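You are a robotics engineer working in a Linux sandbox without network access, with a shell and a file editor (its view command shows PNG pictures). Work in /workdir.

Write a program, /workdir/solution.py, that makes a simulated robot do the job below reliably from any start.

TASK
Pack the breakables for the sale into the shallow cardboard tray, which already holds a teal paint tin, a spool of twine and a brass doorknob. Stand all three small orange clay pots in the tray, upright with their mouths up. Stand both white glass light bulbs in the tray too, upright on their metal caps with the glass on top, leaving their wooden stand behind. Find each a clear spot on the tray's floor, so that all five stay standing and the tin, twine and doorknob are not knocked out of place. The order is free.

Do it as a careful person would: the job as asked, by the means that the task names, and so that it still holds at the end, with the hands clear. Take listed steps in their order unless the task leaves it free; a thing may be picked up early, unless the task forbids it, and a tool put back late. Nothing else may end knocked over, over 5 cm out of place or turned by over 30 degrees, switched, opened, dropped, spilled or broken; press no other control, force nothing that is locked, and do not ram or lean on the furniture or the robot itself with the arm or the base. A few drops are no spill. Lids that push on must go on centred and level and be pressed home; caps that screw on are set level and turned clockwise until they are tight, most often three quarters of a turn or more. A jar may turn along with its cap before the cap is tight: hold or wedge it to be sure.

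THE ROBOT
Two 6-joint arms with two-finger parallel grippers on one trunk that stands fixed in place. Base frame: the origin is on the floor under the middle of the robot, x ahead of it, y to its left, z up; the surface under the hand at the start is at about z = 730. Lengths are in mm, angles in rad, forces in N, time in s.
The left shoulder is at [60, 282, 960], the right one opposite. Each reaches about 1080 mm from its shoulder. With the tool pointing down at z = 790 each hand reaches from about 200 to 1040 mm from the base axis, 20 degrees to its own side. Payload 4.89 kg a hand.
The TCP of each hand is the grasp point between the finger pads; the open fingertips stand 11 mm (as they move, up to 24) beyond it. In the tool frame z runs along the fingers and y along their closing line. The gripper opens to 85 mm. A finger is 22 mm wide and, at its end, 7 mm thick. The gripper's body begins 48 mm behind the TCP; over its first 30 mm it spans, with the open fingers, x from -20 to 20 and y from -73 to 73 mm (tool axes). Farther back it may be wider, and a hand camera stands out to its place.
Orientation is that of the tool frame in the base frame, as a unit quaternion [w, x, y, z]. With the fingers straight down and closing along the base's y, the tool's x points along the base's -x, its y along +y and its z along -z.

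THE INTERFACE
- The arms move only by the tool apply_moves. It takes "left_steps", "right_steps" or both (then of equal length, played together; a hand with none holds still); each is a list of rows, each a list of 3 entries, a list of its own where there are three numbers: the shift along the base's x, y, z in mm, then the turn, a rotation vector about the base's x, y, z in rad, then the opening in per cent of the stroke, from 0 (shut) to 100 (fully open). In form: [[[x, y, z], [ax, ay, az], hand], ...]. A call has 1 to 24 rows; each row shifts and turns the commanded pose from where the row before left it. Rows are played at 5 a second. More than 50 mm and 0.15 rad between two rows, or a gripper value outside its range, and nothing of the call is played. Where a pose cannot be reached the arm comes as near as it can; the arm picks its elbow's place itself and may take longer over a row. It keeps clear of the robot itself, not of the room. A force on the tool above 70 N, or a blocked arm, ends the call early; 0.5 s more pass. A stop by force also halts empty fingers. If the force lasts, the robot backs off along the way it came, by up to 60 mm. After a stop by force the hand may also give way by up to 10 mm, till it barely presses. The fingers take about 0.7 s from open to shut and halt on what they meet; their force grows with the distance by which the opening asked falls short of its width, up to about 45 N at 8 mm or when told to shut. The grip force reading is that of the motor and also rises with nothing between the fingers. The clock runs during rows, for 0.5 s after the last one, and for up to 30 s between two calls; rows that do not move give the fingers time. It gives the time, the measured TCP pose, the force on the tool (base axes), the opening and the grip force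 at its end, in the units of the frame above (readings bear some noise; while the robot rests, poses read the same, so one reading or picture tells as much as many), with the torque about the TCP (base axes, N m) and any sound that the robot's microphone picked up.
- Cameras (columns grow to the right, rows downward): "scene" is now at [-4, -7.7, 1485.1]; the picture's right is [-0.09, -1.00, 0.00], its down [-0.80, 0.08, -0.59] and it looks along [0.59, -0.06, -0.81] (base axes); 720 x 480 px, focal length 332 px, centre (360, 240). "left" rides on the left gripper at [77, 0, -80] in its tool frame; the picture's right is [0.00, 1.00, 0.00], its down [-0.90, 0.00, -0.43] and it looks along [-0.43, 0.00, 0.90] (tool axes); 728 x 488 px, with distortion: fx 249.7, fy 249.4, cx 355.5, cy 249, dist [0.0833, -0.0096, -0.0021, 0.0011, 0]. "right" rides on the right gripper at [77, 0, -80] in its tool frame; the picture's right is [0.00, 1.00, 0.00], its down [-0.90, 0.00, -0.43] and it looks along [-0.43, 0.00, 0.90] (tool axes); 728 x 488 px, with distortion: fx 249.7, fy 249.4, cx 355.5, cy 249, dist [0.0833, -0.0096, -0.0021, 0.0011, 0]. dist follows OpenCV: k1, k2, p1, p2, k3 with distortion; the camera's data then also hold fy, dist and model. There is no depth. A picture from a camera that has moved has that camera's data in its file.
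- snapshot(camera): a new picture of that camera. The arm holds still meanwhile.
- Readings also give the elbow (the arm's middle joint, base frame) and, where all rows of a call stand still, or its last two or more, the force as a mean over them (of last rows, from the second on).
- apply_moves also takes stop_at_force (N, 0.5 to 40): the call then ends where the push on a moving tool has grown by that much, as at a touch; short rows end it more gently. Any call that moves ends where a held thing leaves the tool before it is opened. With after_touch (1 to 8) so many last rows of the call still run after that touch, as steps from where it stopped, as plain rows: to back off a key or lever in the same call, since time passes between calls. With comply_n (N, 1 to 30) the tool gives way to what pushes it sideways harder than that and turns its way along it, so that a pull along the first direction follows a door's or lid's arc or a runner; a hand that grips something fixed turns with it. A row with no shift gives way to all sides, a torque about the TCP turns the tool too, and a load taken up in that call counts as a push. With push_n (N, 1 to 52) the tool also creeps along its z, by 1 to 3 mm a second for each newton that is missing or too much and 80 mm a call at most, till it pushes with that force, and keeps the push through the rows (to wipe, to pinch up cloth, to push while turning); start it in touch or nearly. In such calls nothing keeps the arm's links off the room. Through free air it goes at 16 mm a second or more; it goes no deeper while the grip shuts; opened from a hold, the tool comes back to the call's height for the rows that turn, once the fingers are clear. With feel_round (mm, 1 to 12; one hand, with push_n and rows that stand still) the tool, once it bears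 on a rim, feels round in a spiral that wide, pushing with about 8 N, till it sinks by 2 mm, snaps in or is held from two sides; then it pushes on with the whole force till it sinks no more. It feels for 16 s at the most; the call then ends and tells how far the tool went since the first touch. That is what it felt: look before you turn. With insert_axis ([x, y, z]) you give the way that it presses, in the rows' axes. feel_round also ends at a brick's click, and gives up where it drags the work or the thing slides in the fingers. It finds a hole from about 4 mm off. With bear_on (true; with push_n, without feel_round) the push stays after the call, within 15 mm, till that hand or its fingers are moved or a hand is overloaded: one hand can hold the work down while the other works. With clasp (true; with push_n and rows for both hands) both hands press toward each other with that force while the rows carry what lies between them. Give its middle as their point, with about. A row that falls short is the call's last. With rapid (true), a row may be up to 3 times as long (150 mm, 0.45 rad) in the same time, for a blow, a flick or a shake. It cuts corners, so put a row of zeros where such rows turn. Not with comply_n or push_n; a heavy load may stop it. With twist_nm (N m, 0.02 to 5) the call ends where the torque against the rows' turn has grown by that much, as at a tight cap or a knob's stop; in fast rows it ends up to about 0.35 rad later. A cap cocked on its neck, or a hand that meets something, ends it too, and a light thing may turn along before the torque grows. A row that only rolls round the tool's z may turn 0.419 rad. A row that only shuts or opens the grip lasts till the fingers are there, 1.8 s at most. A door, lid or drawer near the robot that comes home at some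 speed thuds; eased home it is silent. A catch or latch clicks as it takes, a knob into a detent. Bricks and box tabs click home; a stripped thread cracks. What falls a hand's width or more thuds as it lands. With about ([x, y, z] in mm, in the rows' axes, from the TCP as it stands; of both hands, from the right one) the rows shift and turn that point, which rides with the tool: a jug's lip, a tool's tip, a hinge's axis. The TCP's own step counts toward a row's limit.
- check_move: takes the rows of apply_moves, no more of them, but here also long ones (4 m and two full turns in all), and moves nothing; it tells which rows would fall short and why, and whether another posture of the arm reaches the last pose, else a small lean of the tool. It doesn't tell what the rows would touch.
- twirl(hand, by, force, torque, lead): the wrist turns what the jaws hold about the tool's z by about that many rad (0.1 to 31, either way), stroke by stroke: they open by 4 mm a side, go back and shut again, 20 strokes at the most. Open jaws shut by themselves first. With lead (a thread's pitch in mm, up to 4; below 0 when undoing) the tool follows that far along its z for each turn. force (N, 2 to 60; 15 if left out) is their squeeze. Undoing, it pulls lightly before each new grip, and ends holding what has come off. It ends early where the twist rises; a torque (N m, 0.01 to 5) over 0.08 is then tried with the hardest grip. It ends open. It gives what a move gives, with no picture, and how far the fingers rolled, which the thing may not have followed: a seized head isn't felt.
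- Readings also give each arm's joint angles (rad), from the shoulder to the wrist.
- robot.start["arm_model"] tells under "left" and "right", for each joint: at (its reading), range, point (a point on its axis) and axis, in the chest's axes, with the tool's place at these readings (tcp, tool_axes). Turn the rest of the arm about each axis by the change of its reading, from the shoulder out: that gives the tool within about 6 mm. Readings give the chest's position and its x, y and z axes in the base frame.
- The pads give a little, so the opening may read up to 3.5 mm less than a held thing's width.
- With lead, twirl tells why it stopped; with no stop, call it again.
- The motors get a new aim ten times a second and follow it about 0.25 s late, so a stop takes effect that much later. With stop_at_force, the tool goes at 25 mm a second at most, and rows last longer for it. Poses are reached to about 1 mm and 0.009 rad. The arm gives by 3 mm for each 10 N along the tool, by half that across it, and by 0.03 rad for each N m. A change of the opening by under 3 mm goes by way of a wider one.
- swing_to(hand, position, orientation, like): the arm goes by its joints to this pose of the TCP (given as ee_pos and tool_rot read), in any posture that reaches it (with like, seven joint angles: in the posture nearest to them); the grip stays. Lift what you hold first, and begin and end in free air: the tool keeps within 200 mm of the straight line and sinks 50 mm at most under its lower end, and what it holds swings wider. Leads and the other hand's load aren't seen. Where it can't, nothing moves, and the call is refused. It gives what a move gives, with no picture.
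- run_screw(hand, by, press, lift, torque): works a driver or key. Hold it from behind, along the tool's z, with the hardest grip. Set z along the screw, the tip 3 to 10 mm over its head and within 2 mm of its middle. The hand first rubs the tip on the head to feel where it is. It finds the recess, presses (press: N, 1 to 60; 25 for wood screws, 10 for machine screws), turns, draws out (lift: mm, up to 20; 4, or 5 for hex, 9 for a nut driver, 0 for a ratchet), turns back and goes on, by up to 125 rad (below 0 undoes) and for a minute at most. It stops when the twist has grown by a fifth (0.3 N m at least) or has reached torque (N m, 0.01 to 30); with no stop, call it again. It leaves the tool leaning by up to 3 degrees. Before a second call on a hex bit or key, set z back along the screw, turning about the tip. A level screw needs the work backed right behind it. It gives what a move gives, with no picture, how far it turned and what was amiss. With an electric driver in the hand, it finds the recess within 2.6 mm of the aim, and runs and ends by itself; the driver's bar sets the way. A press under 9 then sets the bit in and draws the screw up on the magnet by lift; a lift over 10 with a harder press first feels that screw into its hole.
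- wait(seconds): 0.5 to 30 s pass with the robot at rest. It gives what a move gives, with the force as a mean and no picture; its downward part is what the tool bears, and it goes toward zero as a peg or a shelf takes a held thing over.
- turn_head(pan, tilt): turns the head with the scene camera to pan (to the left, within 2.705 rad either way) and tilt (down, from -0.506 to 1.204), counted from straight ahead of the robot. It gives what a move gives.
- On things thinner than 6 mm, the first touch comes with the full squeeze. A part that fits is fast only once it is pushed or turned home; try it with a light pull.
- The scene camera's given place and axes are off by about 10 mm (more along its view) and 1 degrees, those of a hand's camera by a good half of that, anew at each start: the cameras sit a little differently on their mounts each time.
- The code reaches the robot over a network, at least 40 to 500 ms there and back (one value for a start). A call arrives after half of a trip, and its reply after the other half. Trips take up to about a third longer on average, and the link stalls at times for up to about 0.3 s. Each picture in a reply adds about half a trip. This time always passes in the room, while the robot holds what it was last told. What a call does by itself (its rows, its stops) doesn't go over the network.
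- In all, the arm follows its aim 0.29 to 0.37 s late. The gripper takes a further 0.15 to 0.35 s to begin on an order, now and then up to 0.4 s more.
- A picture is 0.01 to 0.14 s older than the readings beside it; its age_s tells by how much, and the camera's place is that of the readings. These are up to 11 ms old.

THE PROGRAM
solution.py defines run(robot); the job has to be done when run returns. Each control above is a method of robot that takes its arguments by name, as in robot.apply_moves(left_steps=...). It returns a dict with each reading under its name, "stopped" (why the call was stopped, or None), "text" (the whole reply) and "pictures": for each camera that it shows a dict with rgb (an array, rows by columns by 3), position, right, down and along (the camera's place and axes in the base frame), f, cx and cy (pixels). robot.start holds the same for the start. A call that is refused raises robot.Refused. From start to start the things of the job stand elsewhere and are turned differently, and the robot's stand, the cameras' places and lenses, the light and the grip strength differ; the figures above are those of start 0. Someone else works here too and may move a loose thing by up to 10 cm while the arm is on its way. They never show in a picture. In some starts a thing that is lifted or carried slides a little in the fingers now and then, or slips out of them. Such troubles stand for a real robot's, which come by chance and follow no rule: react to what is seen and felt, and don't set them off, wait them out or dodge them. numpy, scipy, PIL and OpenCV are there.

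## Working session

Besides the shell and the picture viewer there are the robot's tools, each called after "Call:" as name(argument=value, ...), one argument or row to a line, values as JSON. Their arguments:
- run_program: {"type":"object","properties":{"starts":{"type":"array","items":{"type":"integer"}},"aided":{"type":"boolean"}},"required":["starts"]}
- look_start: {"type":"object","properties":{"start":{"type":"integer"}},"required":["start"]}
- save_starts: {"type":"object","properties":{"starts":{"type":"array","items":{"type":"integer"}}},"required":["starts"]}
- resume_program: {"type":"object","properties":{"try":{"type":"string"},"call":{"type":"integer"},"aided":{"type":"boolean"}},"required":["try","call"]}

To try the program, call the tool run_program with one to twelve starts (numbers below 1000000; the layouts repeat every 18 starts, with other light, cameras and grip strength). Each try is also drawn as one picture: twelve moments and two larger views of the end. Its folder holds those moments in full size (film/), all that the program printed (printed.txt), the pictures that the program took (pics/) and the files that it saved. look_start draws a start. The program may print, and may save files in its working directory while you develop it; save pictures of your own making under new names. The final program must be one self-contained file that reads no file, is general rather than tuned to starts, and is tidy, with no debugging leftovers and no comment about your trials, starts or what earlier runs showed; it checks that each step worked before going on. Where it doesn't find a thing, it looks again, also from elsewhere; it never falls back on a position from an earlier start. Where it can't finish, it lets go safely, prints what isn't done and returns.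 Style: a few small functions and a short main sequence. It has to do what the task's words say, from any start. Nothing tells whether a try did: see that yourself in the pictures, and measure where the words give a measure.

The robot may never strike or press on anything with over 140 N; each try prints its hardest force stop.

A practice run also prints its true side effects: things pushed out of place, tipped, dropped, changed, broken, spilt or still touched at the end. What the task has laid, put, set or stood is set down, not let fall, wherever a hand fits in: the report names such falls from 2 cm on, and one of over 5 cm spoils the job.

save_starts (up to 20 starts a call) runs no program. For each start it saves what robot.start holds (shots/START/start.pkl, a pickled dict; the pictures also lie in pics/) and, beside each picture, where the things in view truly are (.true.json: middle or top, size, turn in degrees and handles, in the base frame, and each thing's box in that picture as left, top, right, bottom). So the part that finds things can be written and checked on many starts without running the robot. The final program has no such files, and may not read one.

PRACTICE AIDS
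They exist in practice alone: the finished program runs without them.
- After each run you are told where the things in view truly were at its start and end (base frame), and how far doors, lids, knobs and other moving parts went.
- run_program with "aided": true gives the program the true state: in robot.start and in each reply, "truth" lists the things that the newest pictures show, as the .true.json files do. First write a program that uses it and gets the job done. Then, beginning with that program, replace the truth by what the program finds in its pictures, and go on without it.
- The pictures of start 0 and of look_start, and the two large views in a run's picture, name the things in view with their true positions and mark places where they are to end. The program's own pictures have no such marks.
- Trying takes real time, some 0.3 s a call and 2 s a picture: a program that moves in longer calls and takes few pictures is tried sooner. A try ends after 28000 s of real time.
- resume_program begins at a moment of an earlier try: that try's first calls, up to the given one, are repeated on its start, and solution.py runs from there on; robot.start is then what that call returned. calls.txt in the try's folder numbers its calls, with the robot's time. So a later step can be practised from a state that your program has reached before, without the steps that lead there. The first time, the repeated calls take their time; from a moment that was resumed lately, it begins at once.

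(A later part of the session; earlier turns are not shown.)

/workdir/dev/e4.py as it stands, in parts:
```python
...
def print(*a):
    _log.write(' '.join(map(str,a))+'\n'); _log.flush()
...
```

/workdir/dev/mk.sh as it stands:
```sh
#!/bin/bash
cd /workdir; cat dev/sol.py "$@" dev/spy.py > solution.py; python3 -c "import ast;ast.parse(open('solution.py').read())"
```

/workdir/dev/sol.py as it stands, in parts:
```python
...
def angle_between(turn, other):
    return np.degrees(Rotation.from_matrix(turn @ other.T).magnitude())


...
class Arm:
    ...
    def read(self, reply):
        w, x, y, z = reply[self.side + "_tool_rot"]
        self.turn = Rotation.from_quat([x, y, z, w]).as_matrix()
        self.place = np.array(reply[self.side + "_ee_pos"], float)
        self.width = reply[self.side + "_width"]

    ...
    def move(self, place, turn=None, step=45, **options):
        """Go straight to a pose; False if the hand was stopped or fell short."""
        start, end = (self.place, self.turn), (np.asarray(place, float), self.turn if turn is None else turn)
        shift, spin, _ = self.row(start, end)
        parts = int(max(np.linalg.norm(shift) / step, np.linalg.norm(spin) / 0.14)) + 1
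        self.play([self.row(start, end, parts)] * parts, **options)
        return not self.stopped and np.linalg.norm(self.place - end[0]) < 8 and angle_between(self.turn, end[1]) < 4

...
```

Call:
resume_program(
  try="033_start5013",
  call=141,
)

```text
start 5013: the program ran to its end; ended at 225 s after 4 calls; force stops 0; side effects: claypot is still touched; picture: runs/034_start5013/film.png
truly, at the start (base frame, mm): clay pot middle [525.0, -343.0, 765.0], turned -48.0 degrees; cob tray top [475.0, -50.0, 734.0], turned -90.0 degrees; clay pot middle [391.0, 291.0, 765.0], turned 147.0 degrees; clay pot middle [534.0, 373.0, 765.0], turned -49.0 degrees; light bulb middle [900.0, 70.0, 788.0], turned -90.0 degrees; light bulb middle [900.0, -10.0, 788.0], turned -90.0 degrees; enamel tin middle [543.0, -175.0, 783.0], turned 180.0 degrees; twine spool middle [400.0, -185.0, 764.0], turned 180.0 degrees; brass doorknob middle [467.0, -190.0, 764.0], turned 180.0 degrees; right screw middle [720.0, 275.0, 806.0], slid to 0.0 (shut 0.0, open 24.0); left screw middle [720.0, 385.0, 806.0], slid to 0.0 (shut 0.0, open 24.0); screw block middle [720.0, 330.0, 760.0], turned -90.0 degrees; cob tray middle [475.0, -50.0, 757.0], turned -90.0 degrees; chair leg middle [625.0, -390.0, 750.0], turned -90.0 degrees; long screwdriver middle [659.0, -61.0, 742.0], turned -85.0 degrees; sale ticket middle [650.0, 120.0, 731.0], turned -92.0 degrees
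truly, at the end (base frame, mm): clay pot middle [467.0, -109.0, 769.0], turned 36.0 degrees; cob tray top [475.0, -50.0, 734.0], turned -90.0 degrees; clay pot middle [440.0, 72.0, 769.0], turned 104.0 degrees; clay pot middle [420.0, -19.0, 875.0], turned -88.0 degrees; light bulb middle [900.0, 70.0, 788.0], turned -90.0 degrees; enamel tin middle [543.0, -175.0, 783.0], turned 180.0 degrees; twine spool middle [400.0, -185.0, 764.0], turned 180.0 degrees; brass doorknob middle [467.0, -190.0, 764.0], turned 180.0 degrees; cob tray middle [475.0, -50.0, 757.0], turned -90.0 degrees; long screwdriver middle [659.0, -61.0, 742.0], turned -85.0 degrees; sale ticket middle [650.0, 120.0, 731.0], turned -92.0 degrees; chair leg middle [625.0, -390.0, 750.0], turned -90.0 degrees; earth strap middle [670.0, -600.0, 737.0], turned -95.0 degrees; chair rail middle [710.0, -391.0, 742.0], turned 176.0 degrees
truly, parts that move: right screw slides from 0 (shut) to 24 (open) mm: 0 at the start, 0 to 0 on the way, 0 at the end; left screw slides from 0 (shut) to 24 (open) mm: 0 at the start, 0 to 0 on the way, 0 at the end; spring scale pan slides from 0 (shut) to 24 (open) mm: 0.1 at the start, 0.1 to 0.1 on the way, 0.1 at the end
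time: 223.1
left_ee_pos: [420.5, -19.3, 897.9]
left_tool_rot: [-0.241, 0.33, 0.909, 0.086]
left_contact_force: [0.2, 0.1, -0.7]
left_mean force: [-0.25, -0.89, -1.25]
left_torque: [0.03, 0.01, 0.0]
left_width: 79.2
left_gripper_force: 19.9
left_joint angles: [0.654, 0.567, 0.0, 1.428, 1.478, 1.59, -0.037]
left_elbow: [237.1, 277.8, 1319.6]
right_ee_pos: [472.4, -480.7, 1017.7]
right_tool_rot: [-0.002, -0.002, 1.0, -0.002]
right_contact_force: [-0.2, -0.2, 0.1]
right_mean force: [0.08, 0.17, 0.06]
right_torque: [0.0, 0.01, 0.0]
right_width: 85.2
right_gripper_force: 0.1
right_joint angles: [-0.469, -0.185, 0.0, 2.061, 1.874, 1.576, -0.473]
right_elbow: [-5.7, -375.8, 1376.9]
left joints allow a turn about the tool's z of: [2.967, -2.967]
chest position: [0.1, 0.1, 959.9]
chest axes: [[1.0, 0.0, 0.0], [0.0, 1.0, 0.0], [0.0, 0.0, 1.0]]
head pan, tilt: [-0.073, 0.944]
time: 225.1
left_ee_pos: [420.6, -19.1, 897.9]
left_tool_rot: [-0.241, 0.33, 0.909, 0.086]
left_contact_force: [-0.4, 0.3, -1.5]
left_mean force: [0.15, -0.08, -1.5]
left_torque: [-0.02, -0.03, 0.03]
left_width: 79.2
left_gripper_force: 19.9
left_joint angles: [0.653, 0.567, 0.0, 1.428, 1.478, 1.59, -0.037]
left_elbow: [237.1, 277.8, 1319.6]
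right_ee_pos: [472.4, -480.8, 1017.6]
right_tool_rot: [-0.002, -0.002, 1.0, -0.002]
right_contact_force: [1.5, 1.0, -0.1]
right_mean force: [-0.29, -0.2, 0.07]
right_torque: [-0.02, 0.05, 0.03]
right_width: 85.2
right_gripper_force: 0.0
right_joint angles: [-0.471, -0.185, 0.0, 2.061, 1.874, 1.576, -0.475]
right_elbow: [-5.7, -375.8, 1376.9]
chest position: [0.1, 0.1, 959.9]
chest axes: [[1.0, 0.0, 0.0], [0.0, 1.0, 0.0], [0.0, 0.0, 1.0]]
head pan, tilt: [-0.073, 0.944]
```

Call:
resume_program(
  try="033_start5013",
  call=65,
)

```text
start 5013: the program ran to its end; ended at 94 s after 4 calls; force stops 0; side effects: claypot tipped; claypot was dropped, not set down; clay pot was let fall 5 cm into its place; picture: runs/035_start5013/film.png
truly, at the start (base frame, mm): clay pot middle [525.0, -343.0, 765.0], turned -48.0 degrees; cob tray top [475.0, -50.0, 734.0], turned -90.0 degrees; clay pot middle [391.0, 291.0, 765.0], turned 147.0 degrees; clay pot middle [534.0, 373.0, 765.0], turned -49.0 degrees; light bulb middle [900.0, 70.0, 788.0], turned -90.0 degrees; light bulb middle [900.0, -10.0, 788.0], turned -90.0 degrees; enamel tin middle [543.0, -175.0, 783.0], turned 180.0 degrees; twine spool middle [400.0, -185.0, 764.0], turned 180.0 degrees; brass doorknob middle [467.0, -190.0, 764.0], turned 180.0 degrees; right screw middle [720.0, 275.0, 806.0], slid to 0.0 (shut 0.0, open 24.0); left screw middle [720.0, 385.0, 806.0], slid to 0.0 (shut 0.0, open 24.0); screw block middle [720.0, 330.0, 760.0], turned -90.0 degrees; cob tray middle [475.0, -50.0, 757.0], turned -90.0 degrees; chair leg middle [625.0, -390.0, 750.0], turned -90.0 degrees; long screwdriver middle [659.0, -61.0, 742.0], turned -85.0 degrees; sale ticket middle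 [650.0, 120.0, 731.0], turned -92.0 degrees
truly, at the end (base frame, mm): clay pot middle [481.0, -383.0, 761.0], turned 2.0 degrees; cob tray top [475.0, -50.0, 734.0], turned -90.0 degrees; clay pot middle [391.0, 291.0, 765.0], turned 147.0 degrees; clay pot middle [534.0, 373.0, 765.0], turned -49.0 degrees; light bulb middle [900.0, 70.0, 788.0], turned -90.0 degrees; light bulb middle [900.0, -10.0, 788.0], turned -90.0 degrees; enamel tin middle [543.0, -175.0, 783.0], turned 180.0 degrees; twine spool middle [400.0, -185.0, 764.0], turned 180.0 degrees; brass doorknob middle [467.0, -190.0, 764.0], turned 180.0 degrees; chair leg middle [625.0, -390.0, 750.0], turned -90.0 degrees; left screw middle [720.0, 385.0, 806.0], slid to 0.0 (shut 0.0, open 24.0); chair rail middle [710.0, -391.0, 742.0], turned 176.0 degrees; cob tray middle [475.0, -50.0, 757.0], turned -90.0 degrees; sold stamp middle [640.0, 620.0, 769.0], turned -100.0 degrees; screw block middle [720.0, 330.0, 760.0], turned -90.0 degrees; cash box key middle [674.0, 710.0, 838.0], turned 180.0 degrees
truly, parts that move: right screw slides from 0 (shut) to 24 (open) mm: 0 at the start, 0 to 0 on the way, 0 at the end; left screw slides from 0 (shut) to 24 (open) mm: 0 at the start, 0 to 0 on the way, 0 at the end; spring scale pan slides from 0 (shut) to 24 (open) mm: 0.1 at the start, 0.1 to 0.1 on the way, 0.1 at the end
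time: 91.9
left_ee_pos: [517.9, 440.2, 1029.2]
left_tool_rot: [-0.084, 0.0, 0.996, 0.001]
left_contact_force: [0.2, 0.1, 0.7]
left_mean force: [-0.02, -0.15, 0.02]
left_torque: [0.03, 0.01, 0.0]
left_width: 85.2
left_gripper_force: 0.0
left_joint angles: [-0.311, 0.007, 0.0, 1.826, 1.674, 1.623, -0.307]
left_elbow: [65.4, 414.1, 1386.8]
right_ee_pos: [456.4, -318.0, 921.1]
right_tool_rot: [-0.259, -0.086, 0.962, -0.022]
right_contact_force: [-0.6, -0.2, -0.2]
right_mean force: [-0.61, 0.1, 1.21]
right_torque: [0.01, 0.0, 0.01]
right_width: 62.0
right_gripper_force: 0.1
right_joint angles: [-0.021, 0.206, 0.0, 1.888, 1.578, 1.669, -0.173]
right_elbow: [148.3, -412.8, 1374.9]
right joints allow a turn about the tool's z of: [3.142, -2.793]
chest position: [0.1, 0.1, 959.9]
chest axes: [[1.0, 0.0, 0.0], [0.0, 1.0, 0.0], [0.0, 0.0, 1.0]]
head pan, tilt: [-0.073, 0.944]
stopped in row 5 (right hand): the held thing left the tool; the commanded pose is now the measured one
time: 93.8
left_ee_pos: [517.9, 440.1, 1029.2]
left_tool_rot: [-0.084, 0.0, 0.996, 0.001]
left_contact_force: [-0.4, 0.3, -0.1]
left_mean force: [0.15, -0.08, -0.12]
left_torque: [-0.02, -0.03, 0.03]
left_width: 85.2
left_gripper_force: 0.0
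left_joint angles: [-0.311, 0.007, 0.0, 1.826, 1.674, 1.623, -0.307]
left_elbow: [65.4, 414.1, 1386.8]
right_ee_pos: [456.4, -318.0, 921.0]
right_tool_rot: [-0.259, -0.086, 0.962, -0.022]
right_contact_force: [1.5, 1.0, -0.1]
right_mean force: [-0.29, -0.2, 0.07]
right_torque: [-0.02, 0.05, 0.03]
right_width: 62.0
right_gripper_force: 0.0
right_joint angles: [-0.021, 0.206, 0.0, 1.888, 1.578, 1.669, -0.173]
right_elbow: [148.3, -412.8, 1374.9]
chest position: [0.1, 0.1, 959.9]
chest axes: [[1.0, 0.0, 0.0], [0.0, 1.0, 0.0], [0.0, 0.0, 1.0]]
head pan, tilt: [-0.073, 0.944]
```

```bash
cd /workdir; cp dev/sol.py solution.py; cmp solution.py runs/033_start5013/solution.py && echo restored; ls -t runs | head -4
```

```text
restored
035_start5013
034_start5013
033_start5013
033_start5015
```

```bash
cd /workdir; cat > solution.py <<'EOF'
def run(robot):
    keep = lambda text: "\n".join(l for l in text.splitlines() if not l.startswith(("right", "chest", "head")))
    print(keep(robot.start["text"]))
    print(keep(robot.wait(seconds=1)["text"]))
EOF
```

```text
(no output)
```

Call:
resume_program(
  try="033_start5013",
  call=140,
)

```text
start 5013: the program ran to its end; ended at 222 s after 1 calls; force stops 0; side effects: claypot is still touched; picture: runs/036_start5013/film.png
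truly, at the start (base frame, mm): clay pot middle [525.0, -343.0, 765.0], turned -48.0 degrees; cob tray top [475.0, -50.0, 734.0], turned -90.0 degrees; clay pot middle [391.0, 291.0, 765.0], turned 147.0 degrees; clay pot middle [534.0, 373.0, 765.0], turned -49.0 degrees; light bulb middle [900.0, 70.0, 788.0], turned -90.0 degrees; light bulb middle [900.0, -10.0, 788.0], turned -90.0 degrees; enamel tin middle [543.0, -175.0, 783.0], turned 180.0 degrees; twine spool middle [400.0, -185.0, 764.0], turned 180.0 degrees; brass doorknob middle [467.0, -190.0, 764.0], turned 180.0 degrees; right screw middle [720.0, 275.0, 806.0], slid to 0.0 (shut 0.0, open 24.0); left screw middle [720.0, 385.0, 806.0], slid to 0.0 (shut 0.0, open 24.0); screw block middle [720.0, 330.0, 760.0], turned -90.0 degrees; cob tray middle [475.0, -50.0, 757.0], turned -90.0 degrees; chair leg middle [625.0, -390.0, 750.0], turned -90.0 degrees; long screwdriver middle [659.0, -61.0, 742.0], turned -85.0 degrees; sale ticket middle [650.0, 120.0, 731.0], turned -92.0 degrees
truly, at the end (base frame, mm): clay pot middle [472.0, -107.0, 769.0], turned 41.0 degrees; cob tray top [475.0, -50.0, 734.0], turned -90.0 degrees; clay pot middle [441.0, 72.0, 769.0], turned 107.0 degrees; clay pot middle [533.0, 370.0, 868.0], turned -49.0 degrees; light bulb middle [900.0, 70.0, 788.0], turned -90.0 degrees; light bulb middle [900.0, -10.0, 788.0], turned -90.0 degrees; enamel tin middle [543.0, -175.0, 783.0], turned 180.0 degrees; twine spool middle [400.0, -185.0, 764.0], turned 180.0 degrees; brass doorknob middle [467.0, -190.0, 764.0], turned 180.0 degrees; left screw middle [720.0, 385.0, 806.0], slid to 0.0 (shut 0.0, open 24.0); screw block middle [720.0, 330.0, 760.0], turned -90.0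 degrees; sold stamp middle [640.0, 620.0, 769.0], turned -100.0 degrees; dead battery box middle [760.0, 540.0, 767.0], turned -90.0 degrees; sale ticket middle [650.0, 120.0, 731.0], turned -92.0 degrees; chair leg middle [625.0, -390.0, 750.0], turned -90.0 degrees; earth strap middle [670.0, -600.0, 737.0], turned -95.0 degrees
truly, parts that move: right screw slides from 0 (shut) to 24 (open) mm: 0 at the start, 0 to 0 on the way, 0 at the end; left screw slides from 0 (shut) to 24 (open) mm: 0 at the start, 0 to 0 on the way, 0 at the end; cash box lock turns from 0 (shut) to 90 (open) degrees: 0 at the start, 0 to 0 on the way, 0 at the end
time: 220.6
left_ee_pos: [533.9, 370.4, 891.0]
left_tool_rot: [-0.259, -0.001, 0.966, -0.003]
left_contact_force: [0.2, 0.1, -0.7]
left_mean force: [-0.5, -0.19, -0.48]
left_torque: [0.03, 0.0, 0.0]
left_width: 79.2
left_gripper_force: 19.9
left_joint angles: [-0.145, 0.386, 0.0, 1.731, 1.599, 1.639, -0.126]
left_elbow: [219.1, 437.8, 1354.6]
left joints allow a turn about the tool's z of: [2.793, -3.142]
time: 222.1
left_ee_pos: [534.0, 370.4, 890.9]
left_tool_rot: [-0.258, -0.002, 0.966, -0.003]
left_contact_force: [0.6, -0.3, -1.5]
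left_mean force: [0.06, -0.11, -1.39]
left_torque: [0.0, 0.0, 0.02]
left_width: 79.2
left_gripper_force: 19.6
left_joint angles: [-0.145, 0.386, 0.0, 1.733, 1.599, 1.637, -0.126]
left_elbow: [219.1, 437.8, 1354.6]
```

Call:
resume_program(
  try="033_start5013",
  call=139,
)

```text
start 5013: the program ran to its end; ended at 223 s after 1 calls; force stops 0; side effects: claypot is still touched; claypot was dropped, not set down; clay pot was let fall 9 cm into its place; picture: runs/037_start5013/film.png
truly, at the start (base frame, mm): clay pot middle [525.0, -343.0, 765.0], turned -48.0 degrees; cob tray top [475.0, -50.0, 734.0], turned -90.0 degrees; clay pot middle [391.0, 291.0, 765.0], turned 147.0 degrees; clay pot middle [534.0, 373.0, 765.0], turned -49.0 degrees; light bulb middle [900.0, 70.0, 788.0], turned -90.0 degrees; light bulb middle [900.0, -10.0, 788.0], turned -90.0 degrees; enamel tin middle [543.0, -175.0, 783.0], turned 180.0 degrees; twine spool middle [400.0, -185.0, 764.0], turned 180.0 degrees; brass doorknob middle [467.0, -190.0, 764.0], turned 180.0 degrees; right screw middle [720.0, 275.0, 806.0], slid to 0.0 (shut 0.0, open 24.0); left screw middle [720.0, 385.0, 806.0], slid to 0.0 (shut 0.0, open 24.0); screw block middle [720.0, 330.0, 760.0], turned -90.0 degrees; cob tray middle [475.0, -50.0, 757.0], turned -90.0 degrees; chair leg middle [625.0, -390.0, 750.0], turned -90.0 degrees; long screwdriver middle [659.0, -61.0, 742.0], turned -85.0 degrees; sale ticket middle [650.0, 120.0, 731.0], turned -92.0 degrees
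truly, at the end (base frame, mm): clay pot middle [466.0, -109.0, 769.0], turned 36.0 degrees; cob tray top [475.0, -51.0, 734.0], turned -90.0 degrees; clay pot middle [409.0, 173.0, 765.0], turned 133.0 degrees; clay pot middle [534.0, 371.0, 795.0], turned -48.0 degrees; light bulb middle [900.0, 70.0, 788.0], turned -90.0 degrees; light bulb middle [900.0, -10.0, 788.0], turned -90.0 degrees; enamel tin middle [543.0, -175.0, 783.0], turned -180.0 degrees; twine spool middle [400.0, -186.0, 764.0], turned -180.0 degrees; brass doorknob middle [467.0, -190.0, 764.0], turned -180.0 degrees; left screw middle [720.0, 385.0, 806.0], slid to 0.0 (shut 0.0, open 24.0); screw block middle [720.0, 330.0, 760.0], turned -90.0 degrees; sold stamp middle [640.0, 620.0, 769.0], turned -100.0 degrees; dead battery box middle [760.0, 540.0, 767.0], turned -90.0 degrees; sale ticket middle [650.0, 120.0, 731.0], turned -92.0 degrees; chair leg middle [625.0, -390.0, 750.0], turned -90.0 degrees; earth strap middle [670.0, -600.0, 737.0], turned -95.0 degrees
truly, parts that move: right screw slides from 0 (shut) to 24 (open) mm: 0 at the start, 0 to 0 on the way, 0 at the end; left screw slides from 0 (shut) to 24 (open) mm: 0 at the start, 0 to 0 on the way, 0 at the end; cash box lock turns from 0 (shut) to 90 (open) degrees: 0 at the start, 0 to 0 on the way, 0 at the end
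time: 220.9
left_ee_pos: [537.5, 371.3, 797.0]
left_tool_rot: [-0.26, 0.002, 0.966, 0.0]
left_contact_force: [0.2, 0.1, -0.7]
left_mean force: [-0.12, -0.12, -1.21]
left_torque: [0.03, 0.01, 0.0]
left_width: 73.6
left_gripper_force: 19.5
left_joint angles: [-0.143, 0.531, 0.0, 1.801, 1.81, 1.642, -0.127]
left_elbow: [274.1, 445.8, 1327.6]
left joints allow a turn about the tool's z of: [2.793, -3.142]
time: 222.5
left_ee_pos: [537.4, 371.3, 797.0]
left_tool_rot: [-0.26, 0.002, 0.966, 0.0]
left_contact_force: [0.5, -0.1, -0.9]
left_mean force: [0.17, -0.07, -1.4]
left_torque: [0.01, -0.02, 0.0]
left_width: 73.6
left_gripper_force: 19.4
left_joint angles: [-0.143, 0.531, 0.0, 1.801, 1.81, 1.642, -0.127]
left_elbow: [274.1, 445.8, 1327.6]
```

Call:
resume_program(
  try="033_start5013",
  call=138,
)

```text
start 5013: the program ran to its end; ended at 218 s after 1 calls; force stops 0; side effects: claypot is still touched; picture: runs/038_start5013/film.png
truly, at the start (base frame, mm): clay pot middle [525.0, -343.0, 765.0], turned -48.0 degrees; cob tray top [475.0, -50.0, 734.0], turned -90.0 degrees; clay pot middle [391.0, 291.0, 765.0], turned 147.0 degrees; clay pot middle [534.0, 373.0, 765.0], turned -49.0 degrees; light bulb middle [900.0, 70.0, 788.0], turned -90.0 degrees; light bulb middle [900.0, -10.0, 788.0], turned -90.0 degrees; enamel tin middle [543.0, -175.0, 783.0], turned 180.0 degrees; twine spool middle [400.0, -185.0, 764.0], turned 180.0 degrees; brass doorknob middle [467.0, -190.0, 764.0], turned 180.0 degrees; right screw middle [720.0, 275.0, 806.0], slid to 0.0 (shut 0.0, open 24.0); left screw middle [720.0, 385.0, 806.0], slid to 0.0 (shut 0.0, open 24.0); screw block middle [720.0, 330.0, 760.0], turned -90.0 degrees; cob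 tray middle [475.0, -50.0, 757.0], turned -90.0 degrees; chair leg middle [625.0, -390.0, 750.0], turned -90.0 degrees; long screwdriver middle [659.0, -61.0, 742.0], turned -85.0 degrees; sale ticket middle [650.0, 120.0, 731.0], turned -92.0 degrees
truly, at the end (base frame, mm): clay pot middle [467.0, -109.0, 769.0], turned 36.0 degrees; cob tray top [475.0, -50.0, 734.0], turned -90.0 degrees; clay pot middle [439.0, 73.0, 769.0], turned 101.0 degrees; clay pot middle [534.0, 371.0, 765.0], turned -49.0 degrees; light bulb middle [900.0, 70.0, 788.0], turned -90.0 degrees; light bulb middle [900.0, -10.0, 788.0], turned -90.0 degrees; enamel tin middle [543.0, -175.0, 783.0], turned 180.0 degrees; twine spool middle [400.0, -185.0, 764.0], turned 180.0 degrees; brass doorknob middle [467.0, -190.0, 764.0], turned 180.0 degrees; left screw middle [720.0, 385.0, 806.0], slid to 0.0 (shut 0.0, open 24.0); screw block middle [720.0, 330.0, 760.0], turned -90.0 degrees; sold stamp middle [640.0, 620.0, 769.0], turned -100.0 degrees; sale ticket middle [650.0, 120.0, 731.0], turned -92.0 degrees; dead battery box middle [760.0, 540.0, 767.0], turned -90.0 degrees; chair leg middle [625.0, -390.0, 750.0], turned -90.0 degrees; earth strap middle [670.0, -600.0, 737.0], turned -95.0 degrees
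truly, parts that move: right screw slides from 0 (shut) to 24 (open) mm: 0 at the start, 0 to 0 on the way, 0 at the end; left screw slides from 0 (shut) to 24 (open) mm: 0 at the start, 0 to 0 on the way, 0 at the end; cash box lock turns from 0 (shut) to 90 (open) degrees: 0 at the start, 0 to 0 on the way, 0 at the end
time: 216.8
left_ee_pos: [535.4, 371.3, 788.7]
left_tool_rot: [-0.257, -0.002, 0.966, 0.001]
left_contact_force: [0.3, 0.1, 1.2]
left_mean force: [0.07, -0.06, 0.36]
left_torque: [0.03, 0.01, 0.01]
left_width: 79.2
left_gripper_force: 19.9
left_joint angles: [-0.145, 0.538, 0.0, 1.817, 1.841, 1.642, -0.12]
left_elbow: [276.1, 445.8, 1325.6]
left joints allow a turn about the tool's z of: [2.793, -3.142]
time: 218.4
left_ee_pos: [535.4, 371.3, 788.7]
left_tool_rot: [-0.257, -0.002, 0.966, 0.001]
left_contact_force: [0.6, -0.2, 1.2]
left_mean force: [0.3, -0.09, 0.55]
left_torque: [0.01, -0.02, -0.01]
left_width: 79.2
left_gripper_force: 19.8
left_joint angles: [-0.145, 0.538, 0.0, 1.817, 1.841, 1.642, -0.12]
left_elbow: [276.1, 445.8, 1325.6]
```

```bash
cd /workdir; cp dev/sol.py solution.py; cmp solution.py runs/033_start5013/solution.py && echo restored; sed -n 129,175p runs/033_start5013/calls.txt
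```

```text
restored
129 200.0 s check_move
130 200.0 s check_move
131 200.1 s check_move
132 203.6 s apply_moves
133 209.1 s apply_moves
134 210.1 s apply_moves
135 210.2 s snapshot
136 211.5 s apply_moves
137 215.2 s apply_moves
138 216.7 s apply_moves
139 218.6 s apply_moves
140 220.1 s apply_moves
141 223.1 s apply_moves
142 225.0 s apply_moves
143 228.1 s apply_moves
144 233.2 s apply_moves
145 235.1 s apply_moves
146 236.6 s apply_moves
147 238.5 s apply_moves
148 240.2 s apply_moves
149 242.0 s apply_moves
150 243.1 s apply_moves
151 243.2 s snapshot
152 245.1 s apply_moves
153 246.2 s apply_moves
154 246.3 s snapshot
155 248.9 s apply_moves
156 250.0 s apply_moves
157 250.0 s snapshot
158 252.0 s apply_moves
159 253.1 s apply_moves
160 253.1 s snapshot
161 254.9 s check_move
162 255.0 s check_move
163 255.1 s check_move
164 258.6 s apply_moves
165 263.6 s apply_moves
166 264.7 s apply_moves
167 264.8 s snapshot
168 266.1 s apply_moves
169 269.8 s apply_moves
170 271.5 s apply_moves
171 273.4 s apply_moves
172 274.8 s apply_moves
173 277.9 s apply_moves
174 282.8 s apply_moves
175 285.0 s apply_moves
```

```bash
cd /workdir; cat dev/spy.py; for d in runs/029* runs/030* runs/031*; do echo $d $(wc -l < $d/printed.txt); done; head -60 runs/031_start303/printed.txt | cut -c1-200
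```

```text
# ---- development wrapper
import json as _json, time as _time
np.set_printoptions(precision=2, suppress=True, linewidth=250)
def LOG(*a):
    with open('log.txt', 'a') as f: print(*a, file=f)
def _t(t): return '%s %.2f %s%s' % (t.kind, t.score, t.foot.round(), '' if t.axis[2] == 1 else ' tilt %.0f %s' % (np.degrees(np.arccos(t.axis[2])), t.axis))
def _h(h): return '%s zyx %s c%.1f' % (h.place.round(), Rotation.from_matrix(h.turn @ pointing().T).as_euler("ZYX", True).round(), h.cost)
def _wrap(owner, name, after):
    get = owner.__getitem__ if isinstance(owner, dict) else lambda n: getattr(owner, n)
    f = get(name)
    def g(*a, **k):
        r = f(*a, **k); after(r, *a, **k); return r
    owner.__setitem__(name, g) if isinstance(owner, dict) else setattr(owner, name, g)
_G = globals()
_wrap(Bench, 'update', lambda r, b, v, c, h: LOG('know', c[:2].round(), '|', '; '.join(_t(t) for t in b.things)))
_wrap(Bench, 'inspect', lambda r, b: LOG('tray', b.tray.centre, b.tray.yaw, '%.2f' % b.tray.score))
_wrap(_G, 'tumbled', lambda r, v, k, p, l: LOG('tumbled at', p.round(), _t(r)))
_wrap(_G, 'plan', lambda r, b, t: LOG('plan', r[0].side, t.kind, r[1].grasp.point, 'gc', r[1].grasp.cost, _h(r[1]), '->', _h(r[2])))
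_wrap(_G, 'slide', lambda r, v, t, st=None: LOG('confirm' if len(st) == 2 else 'seat', '%.2f' % r.score, r.foot - t.foot) if len(v) == 1 else None)
_wrap(_G, 'pick', lambda r, a, t: None if r else LOG('failed pick', a.place, a.width))
_wrap(_G, 'carry', lambda r, b, a, t: None if r else LOG('failed carry', a.place, a.width))
_wrap(_G, 'set_down', lambda r, a, p: LOG('down', r, a.place - p.place, a.width))
class Spy:
    def __init__(s, r): s.r = r; s.start = r.start; s.Refused = r.Refused; s.meta = []; s.last = dict(r.start); s.n = 0
    def __getattr__(s, name):
        def call(**k):
            r = getattr(s.r, name)(**k); s.n += 1
            if name == 'snapshot':
                c = k['camera']
                s.meta.append(dict(cam=c, n=s.n, truth=r.get('truth'), read={a: b for a, b in s.last.items() if a.startswith(c) and 'steps' not in a}))
                _json.dump(s.meta, open('meta.json', 'w')); LOG('  #%d snap' % s.n, c)
            elif name == 'check_move':
                if 'every row is in reach' not in r['text']: LOG('  #%d check' % s.n, r['text'][:200].replace('\n', ' '))
            else:
                s.last = r; c = 'left' if 'left_steps' in k else 'right'
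                tr = [(o['name'][-4:], o['centre'], o['tilt']) for o in r.get('truth') or [] if o['name'] in ('clay pot', 'light bulb') and 'centre' in o]
                LOG('  #%d t%.1f' % (s.n, r['time']), c, r[c + '_ee_pos'], 'w', r[c + '_width'], 'F', r[c + '_contact_force'], 'g', r[c + '_gripper_force'], 'STOP ' + r['stopped'][:90] if r['stopped'] else '', r.get('sound', '') or '', '|', tr if tr else '')
            return r
        return call
_run = run
def run(robot):
    t = _time.process_time()
    _run(Spy(robot))
    print('cpu %.0f' % (_time.process_time() - t))
runs/029_start55 4
runs/030_start43 4
runs/031_start303 3
runs/031_start34 3
Done: 3 of 3 pots seen standing in the tray.
Done: 2 of 2 bulbs seen standing in the tray.
cpu 14
```

```bash
cd /workdir; cat > dev/arrive.py <<'EOF'

# ---- development: arrival errors
_move = Arm.move
def _logged_move(arm, place, turn=None, step=45, **options):
    start, goal = arm.place, arm.turn if turn is None else turn
    ok = _move(arm, place, turn, step, **options)
    with open('arrive.txt', 'a') as f:
        print(arm.side, ok, 'stop' if arm.stopped else 'free', *np.round([np.linalg.norm(np.array(place) - start), *(arm.place - place), angle_between(arm.turn, goal), *place, arm.width], 1), file=f)
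    return ok
Arm.move = _logged_move
EOF
bash dev/mk.sh dev/arrive.py
```

```text
(no output)
```

Call:
run_program(
  starts=[5013,5031,5004],
  aided=true,
)

```text
start 5013: the program ran to its end; ended at 261 s after 151 calls; force stops 0; side effects: none; picture: runs/039_start5013/film.png
truly, at the start (base frame, mm): clay pot middle [525.0, -343.0, 765.0], turned -48.0 degrees; cob tray top [475.0, -50.0, 734.0], turned -90.0 degrees; clay pot middle [391.0, 291.0, 765.0], turned 147.0 degrees; clay pot middle [534.0, 373.0, 765.0], turned -49.0 degrees; light bulb middle [900.0, 70.0, 788.0], turned -90.0 degrees; light bulb middle [900.0, -10.0, 788.0], turned -90.0 degrees; enamel tin middle [543.0, -175.0, 783.0], turned 180.0 degrees; twine spool middle [400.0, -185.0, 764.0], turned 180.0 degrees; brass doorknob middle [467.0, -190.0, 764.0], turned 180.0 degrees; right screw middle [720.0, 275.0, 806.0], slid to 0.0 (shut 0.0, open 24.0); left screw middle [720.0, 385.0, 806.0], slid to 0.0 (shut 0.0, open 24.0); screw block middle [720.0, 330.0, 760.0], turned -90.0 degrees; cob tray middle [475.0, -50.0, 757.0], turned -90.0 degrees; chair leg middle [625.0, -390.0, 750.0], turned -90.0 degrees; long screwdriver middle [659.0, -61.0, 742.0], turned -85.0 degrees; sale ticket middle [650.0, 120.0, 731.0], turned -92.0 degrees
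truly, at the end (base frame, mm): clay pot middle [467.0, -111.0, 769.0], turned 41.0 degrees; cob tray top [475.0, -50.0, 734.0], turned -90.0 degrees; clay pot middle [441.0, 72.0, 769.0], turned 106.0 degrees; clay pot middle [411.0, -31.0, 769.0], turned -72.0 degrees; light bulb middle [539.0, 54.0, 784.0], turned -81.0 degrees; light bulb middle [535.0, -37.0, 784.0], turned -70.0 degrees; enamel tin middle [543.0, -175.0, 783.0], turned 180.0 degrees; twine spool middle [400.0, -185.0, 764.0], turned 180.0 degrees; brass doorknob middle [467.0, -190.0, 764.0], turned 180.0 degrees; chair leg middle [625.0, -390.0, 750.0], turned -90.0 degrees; left screw middle [720.0, 385.0, 806.0], slid to 0.0 (shut 0.0, open 24.0); sold stamp middle [640.0, 620.0, 769.0], turned -100.0 degrees; cash box key middle [674.0, 710.0, 838.0], turned 180.0 degrees; cash box lock middle [674.0, 710.0, 820.0], turned to 0.0 degrees (shut 0.0, open 90.0); earth strap middle [670.0, -600.0, 737.0], turned -95.0 degrees; chair rail middle [710.0, -391.0, 742.0], turned 176.0 degrees
truly, parts that move: right screw slides from 0 (shut) to 24 (open) mm: 0 at the start, 0 to 0 on the way, 0 at the end; left screw slides from 0 (shut) to 24 (open) mm: 0 at the start, 0 to 0 on the way, 0 at the end; cash box lock turns from 0 (shut) to 90 (open) degrees: 0 at the start, 0 to 0 on the way, 0 at the end; spring scale pan slides from 0 (shut) to 24 (open) mm: 0.1 at the start, 0.1 to 0.1 on the way, 0.1 at the end; cell tester probe slides from 0 (shut) to 22 (open) mm: -0 at the start, -0 to -0 on the way, -0 at the end; bulb tester test key slides from 0 (shut) to 4 (open) mm: -0 at the start, -0 to -0 on the way, -0 at the end
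Done: 3 of 3 pots seen standing in the tray.
Done: 2 of 2 bulbs seen standing in the tray.
cpu 13

start 5031: the program ran to its end; ended at 298 s after 151 calls; force stops 0; side effects: none; picture: runs/039_start5031/film.png
truly, at the start (base frame, mm): clay pot middle [525.0, -343.0, 765.0], turned -48.0 degrees; cob tray top [475.0, -50.0, 734.0], turned -90.0 degrees; clay pot middle [391.0, 291.0, 765.0], turned 147.0 degrees; clay pot middle [534.0, 373.0, 765.0], turned -49.0 degrees; light bulb middle [900.0, 70.0, 788.0], turned -90.0 degrees; light bulb middle [900.0, -10.0, 788.0], turned -90.0 degrees; enamel tin middle [543.0, -175.0, 783.0], turned 180.0 degrees; twine spool middle [400.0, -185.0, 764.0], turned 180.0 degrees; brass doorknob middle [467.0, -190.0, 764.0], turned 180.0 degrees; left screw middle [720.0, 385.0, 806.0], slid to 0.0 (shut 0.0, open 24.0); right screw middle [720.0, 275.0, 806.0], slid to 0.0 (shut 0.0, open 24.0); screw block middle [720.0, 330.0, 760.0], turned -90.0 degrees; chair leg middle [625.0, -390.0, 750.0], turned -90.0 degrees; chair rail middle [710.0, -391.0, 742.0], turned 176.0 degrees; dead battery box middle [760.0, 540.0, 767.0], turned -90.0 degrees; torch battery middle [894.0, 300.0, 760.0], turned -84.0 degrees
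truly, at the end (base frame, mm): clay pot middle [464.0, -115.0, 769.0], turned 42.0 degrees; cob tray top [475.0, -50.0, 734.0], turned -90.0 degrees; clay pot middle [436.0, 68.0, 769.0], turned 107.0 degrees; clay pot middle [415.0, -30.0, 769.0], turned -89.0 degrees; light bulb middle [537.0, 54.0, 784.0], turned -81.0 degrees; light bulb middle [532.0, -38.0, 784.0], turned -60.0 degrees; enamel tin middle [543.0, -175.0, 783.0], turned 180.0 degrees; twine spool middle [400.0, -185.0, 764.0], turned 180.0 degrees; brass doorknob middle [467.0, -190.0, 764.0], turned 180.0 degrees; chair leg middle [625.0, -390.0, 750.0], turned -90.0 degrees; left screw middle [720.0, 385.0, 806.0], slid to 0.0 (shut 0.0, open 24.0); sold stamp middle [640.0, 620.0, 769.0], turned -100.0 degrees; cash box key middle [674.0, 710.0, 838.0], turned 180.0 degrees; cash box lock middle [674.0, 710.0, 820.0], turned to 0.0 degrees (shut 0.0, open 90.0); earth strap middle [670.0, -600.0, 737.0], turned -95.0 degrees; chair rail middle [710.0, -391.0, 742.0], turned 176.0 degrees
truly, parts that move: left screw slides from 0 (shut) to 24 (open) mm: 0 at the start, 0 to 0 on the way, 0 at the end; right screw slides from 0 (shut) to 24 (open) mm: 0 at the start, 0 to 0 on the way, 0 at the end; cash box lock turns from 0 (shut) to 90 (open) degrees: 0 at the start, 0 to 0 on the way, 0 at the end; spring scale pan slides from 0 (shut) to 24 (open) mm: 0.1 at the start, 0.1 to 0.1 on the way, 0.1 at the end; cell tester probe slides from 0 (shut) to 22 (open) mm: -0 at the start, -0 to -0 on the way, -0 at the end; bulb tester test key slides from 0 (shut) to 4 (open) mm: -0 at the start, -0 to -0 on the way, -0 at the end
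Done: 3 of 3 pots seen standing in the tray.
Done: 2 of 2 bulbs seen standing in the tray.
cpu 13

start 5004: the program ran to its end; ended at 275 s after 153 calls; force stops 0; side effects: none; picture: runs/039_start5004/film.png
truly, at the start (base frame, mm): clay pot middle [402.0, -361.0, 765.0], turned -80.0 degrees; cob tray top [475.0, -50.0, 734.0], turned -90.0 degrees; clay pot middle [359.0, 392.0, 765.0], turned -117.0 degrees; clay pot middle [538.0, 389.0, 765.0], turned 6.0 degrees; light bulb middle [900.0, 70.0, 788.0], turned -90.0 degrees; light bulb middle [900.0, -10.0, 788.0], turned -90.0 degrees; enamel tin middle [543.0, -175.0, 783.0], turned 180.0 degrees; twine spool middle [400.0, -185.0, 764.0], turned 180.0 degrees; brass doorknob middle [467.0, -190.0, 764.0], turned 180.0 degrees; left screw middle [720.0, 385.0, 806.0], slid to 0.0 (shut 0.0, open 24.0); right screw middle [720.0, 275.0, 806.0], slid to 0.0 (shut 0.0, open 24.0); screw block middle [720.0, 330.0, 760.0], turned -90.0 degrees; long screwdriver middle [659.0, -61.0, 742.0], turned -85.0 degrees; dead battery box middle [760.0, 540.0, 767.0], turned -90.0 degrees; torch battery middle [894.0, 300.0, 760.0], turned -84.0 degrees; cob tray middle [475.0, -50.0, 757.0], turned -90.0 degrees
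truly, at the end (base frame, mm): clay pot middle [465.0, -109.0, 769.0], turned 10.0 degrees; cob tray top [475.0, -50.0, 734.0], turned -90.0 degrees; clay pot middle [413.0, -25.0, 769.0], turned -156.0 degrees; clay pot middle [439.0, 75.0, 769.0], turned -53.0 degrees; light bulb middle [538.0, 57.0, 784.0], turned -80.0 degrees; light bulb middle [536.0, -32.0, 784.0], turned -70.0 degrees; enamel tin middle [543.0, -175.0, 783.0], turned 180.0 degrees; twine spool middle [400.0, -185.0, 764.0], turned 180.0 degrees; brass doorknob middle [467.0, -190.0, 764.0], turned 180.0 degrees; chair leg middle [625.0, -390.0, 750.0], turned -90.0 degrees; left screw middle [720.0, 385.0, 806.0], slid to 0.0 (shut 0.0, open 24.0); sold stamp middle [640.0, 620.0, 769.0], turned -100.0 degrees; cash box key middle [674.0, 710.0, 838.0], turned 180.0 degrees; cash box lock middle [674.0, 710.0, 820.0], turned to 0.0 degrees (shut 0.0, open 90.0); earth strap middle [670.0, -600.0, 737.0], turned -95.0 degrees; chair rail middle [710.0, -391.0, 742.0], turned 176.0 degrees
truly, parts that move: left screw slides from 0 (shut) to 24 (open) mm: 0 at the start, 0 to 0 on the way, 0 at the end; right screw slides from 0 (shut) to 24 (open) mm: 0 at the start, 0 to 0 on the way, 0 at the end; cash box lock turns from 0 (shut) to 90 (open) degrees: 0 at the start, 0 to 0 on the way, 0 at the end; spring scale pan slides from 0 (shut) to 24 (open) mm: 0.1 at the start, 0.1 to 0.1 on the way, 0.1 at the end; cell tester probe slides from 0 (shut) to 22 (open) mm: -0 at the start, -0 to -0 on the way, -0 at the end; bulb tester test key slides from 0 (shut) to 4 (open) mm: -0 at the start, -0 to -0 on the way, -0 at the end
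Done: 3 of 3 pots seen standing in the tray.
Done: 2 of 2 bulbs seen standing in the tray.
cpu 13
```

```bash
cd /workdir; cp dev/sol.py solution.py; cmp solution.py runs/033_start5013/solution.py && echo restored; ls -t runs | head -3; python - <<'EOF'
import glob, numpy as np
for f in sorted(glob.glob('runs/*/arrive.txt')):
    rows = [l.split() for l in open(f)]
    free = [r for r in rows if r[2] == 'free']
    e = np.array([np.linalg.norm(np.array(r[4:7], float)) for r in free])
    print(f, len(free), np.percentile(e, [50, 90, 99, 100]).round(1))
    for r, x in zip(free, e):
        if x > 4: print('   ', x.round(1), *r)
EOF
```

```text
restored
039_start5031
039_start5004
039_start5013
runs/039_start5004/arrive.txt 71 [2.5 4.7 6.  6.1]
    4.0 right True free 155.1 0.6 -3.0 2.6 0.2 520.0 -280.0 950.0 85.4
    5.1 right True free 319.5 -3.2 -0.6 -3.9 0.2 539.9 -122.0 1042.8 85.4
    6.1 right True free 161.0 2.9 4.4 3.1 0.1 539.9 38.0 1042.8 85.4
    6.0 right True free 317.0 -1.5 -5.8 0.2 0.3 806.8 -130.0 1011.1 85.4
    4.3 right True free 164.5 1.0 3.8 -1.8 0.3 740.8 15.8 1011.1 85.4
    4.8 left True free 99.3 -1.2 4.6 0.1 0.0 453.8 46.4 940.0 85.1
    5.4 left True free 551.2 -1.6 -3.0 -4.2 0.4 389.2 391.5 940.0 85.1
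    5.6 left True free 419.5 2.8 2.8 -3.9 0.3 414.4 -23.2 893.0 74.8
    4.7 left True free 87.2 -1.9 -3.1 3.0 0.4 414.4 -23.2 802.0 74.8
    4.7 left True free 102.1 -2.5 -2.1 3.4 0.5 435.1 -42.9 940.0 85.1
    4.0 left True free 163.1 0.6 4.0 0.1 0.4 537.9 30.0 1042.8 85.1
    4.3 left True free 62.4 -1.0 -1.7 3.8 0.2 866.8 95.5 874.6 73.0
    4.4 left True free 366.6 -3.6 0.3 2.5 0.4 535.9 57.2 898.0 59.3
    4.3 right True free 86.1 2.4 2.8 -2.3 0.0 510.2 -51.2 940.0 72.7
    5.7 right True free 135.3 -1.8 -3.6 4.1 0.3 536.9 -130.0 1042.8 84.9
    4.2 right True free 163.6 -2.4 -0.4 -3.4 0.2 536.9 30.0 1042.8 84.9
    4.6 right True free 512.7 1.4 3.8 2.2 0.2 480.0 -480.0 1020.0 84.9
runs/039_start5013/arrive.txt 69 [2.4 4.6 5.6 6. ]
    4.1 right True free 330.9 -4.1 -0.5 0.3 0.2 524.9 -110.0 1042.8 85.2
    5.4 right True free 513.9 4.3 -0.4 3.3 0.4 480.0 -480.0 1020.0 85.2
    5.4 left True free 157.8 -3.7 3.9 0.8 0.3 540.9 -130.0 1042.8 85.1
    4.7 left True free 509.8 3.5 -2.2 2.3 0.1 563.8 372.5 940.0 85.1
    6.0 left True free 417.1 4.4 3.7 -1.6 0.1 414.6 -27.8 893.0 78.3
    4.7 left True free 89.6 -2.7 -3.7 -1.2 0.1 414.6 -27.8 802.0 78.3
    5.0 left True free 158.6 -4.2 2.1 1.6 0.3 538.9 29.0 1042.8 84.9
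    4.9 left True free 162.1 2.8 -1.8 -3.6 0.4 538.9 -131.0 1042.8 84.9
    4.1 left True free 363.2 -3.4 1.8 -1.3 0.1 538.0 55.9 898.0 59.4
    4.5 left True free 79.8 4.1 -1.8 0.5 0.1 538.0 55.9 817.0 59.4
    4.1 right True free 512.3 1.6 2.5 2.8 0.5 480.0 -480.0 1020.0 85.1
runs/039_start5031/arrive.txt 69 [2.3 4.1 5.8 6.9]
    4.8 right True free 306.1 -2.1 0.9 -4.2 0.1 539.9 -134.0 1042.8 85.1
    5.3 right True free 159.2 4.7 -0.5 2.3 0.3 539.9 26.0 1042.8 85.1
    4.5 right True free 306.6 -3.7 -2.6 -0.1 0.3 806.8 -130.0 1011.1 85.1
    4.1 right True free 412.2 3.5 1.9 0.9 0.1 555.5 -344.8 940.0 85.1
    4.1 right True free 119.2 -1.3 -2.3 -3.2 0.2 463.7 -111.2 802.0 79.2
    5.2 left True free 414.5 -1.2 2.2 -4.5 0.3 868.3 93.5 940.0 73.1
    6.9 left True free 60.9 6.1 -3.1 0.5 0.3 868.3 93.5 874.6 73.1
    5.3 right True free 366.9 0.5 5.2 -0.6 0.3 533.2 -38.6 898.0 59.2
```

```bash
cd /workdir; grep -n "< 8 and" dev/sol.py; sed -i 's/np.linalg.norm(self.place - end\[0\]) < 8 and/np.linalg.norm(self.place - end[0]) < 12 and/' dev/sol.py; diff dev/sol.py dev/sol_v3.py; cp dev/sol.py dev/sol_v4.py; cp dev/sol.py solution.py; awk 'length > 120' solution.py; python -c "import ast; ast.parse(open('solution.py').read())"; ls runs | grep -c start60
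```

```text
400:        return not self.stopped and np.linalg.norm(self.place - end[0]) < 8 and angle_between(self.turn, end[1]) < 4
400c400
<         return not self.stopped and np.linalg.norm(self.place - end[0]) < 12 and angle_between(self.turn, end[1]) < 4
---
>         return not self.stopped and np.linalg.norm(self.place - end[0]) < 8 and angle_between(self.turn, end[1]) < 4
1
```

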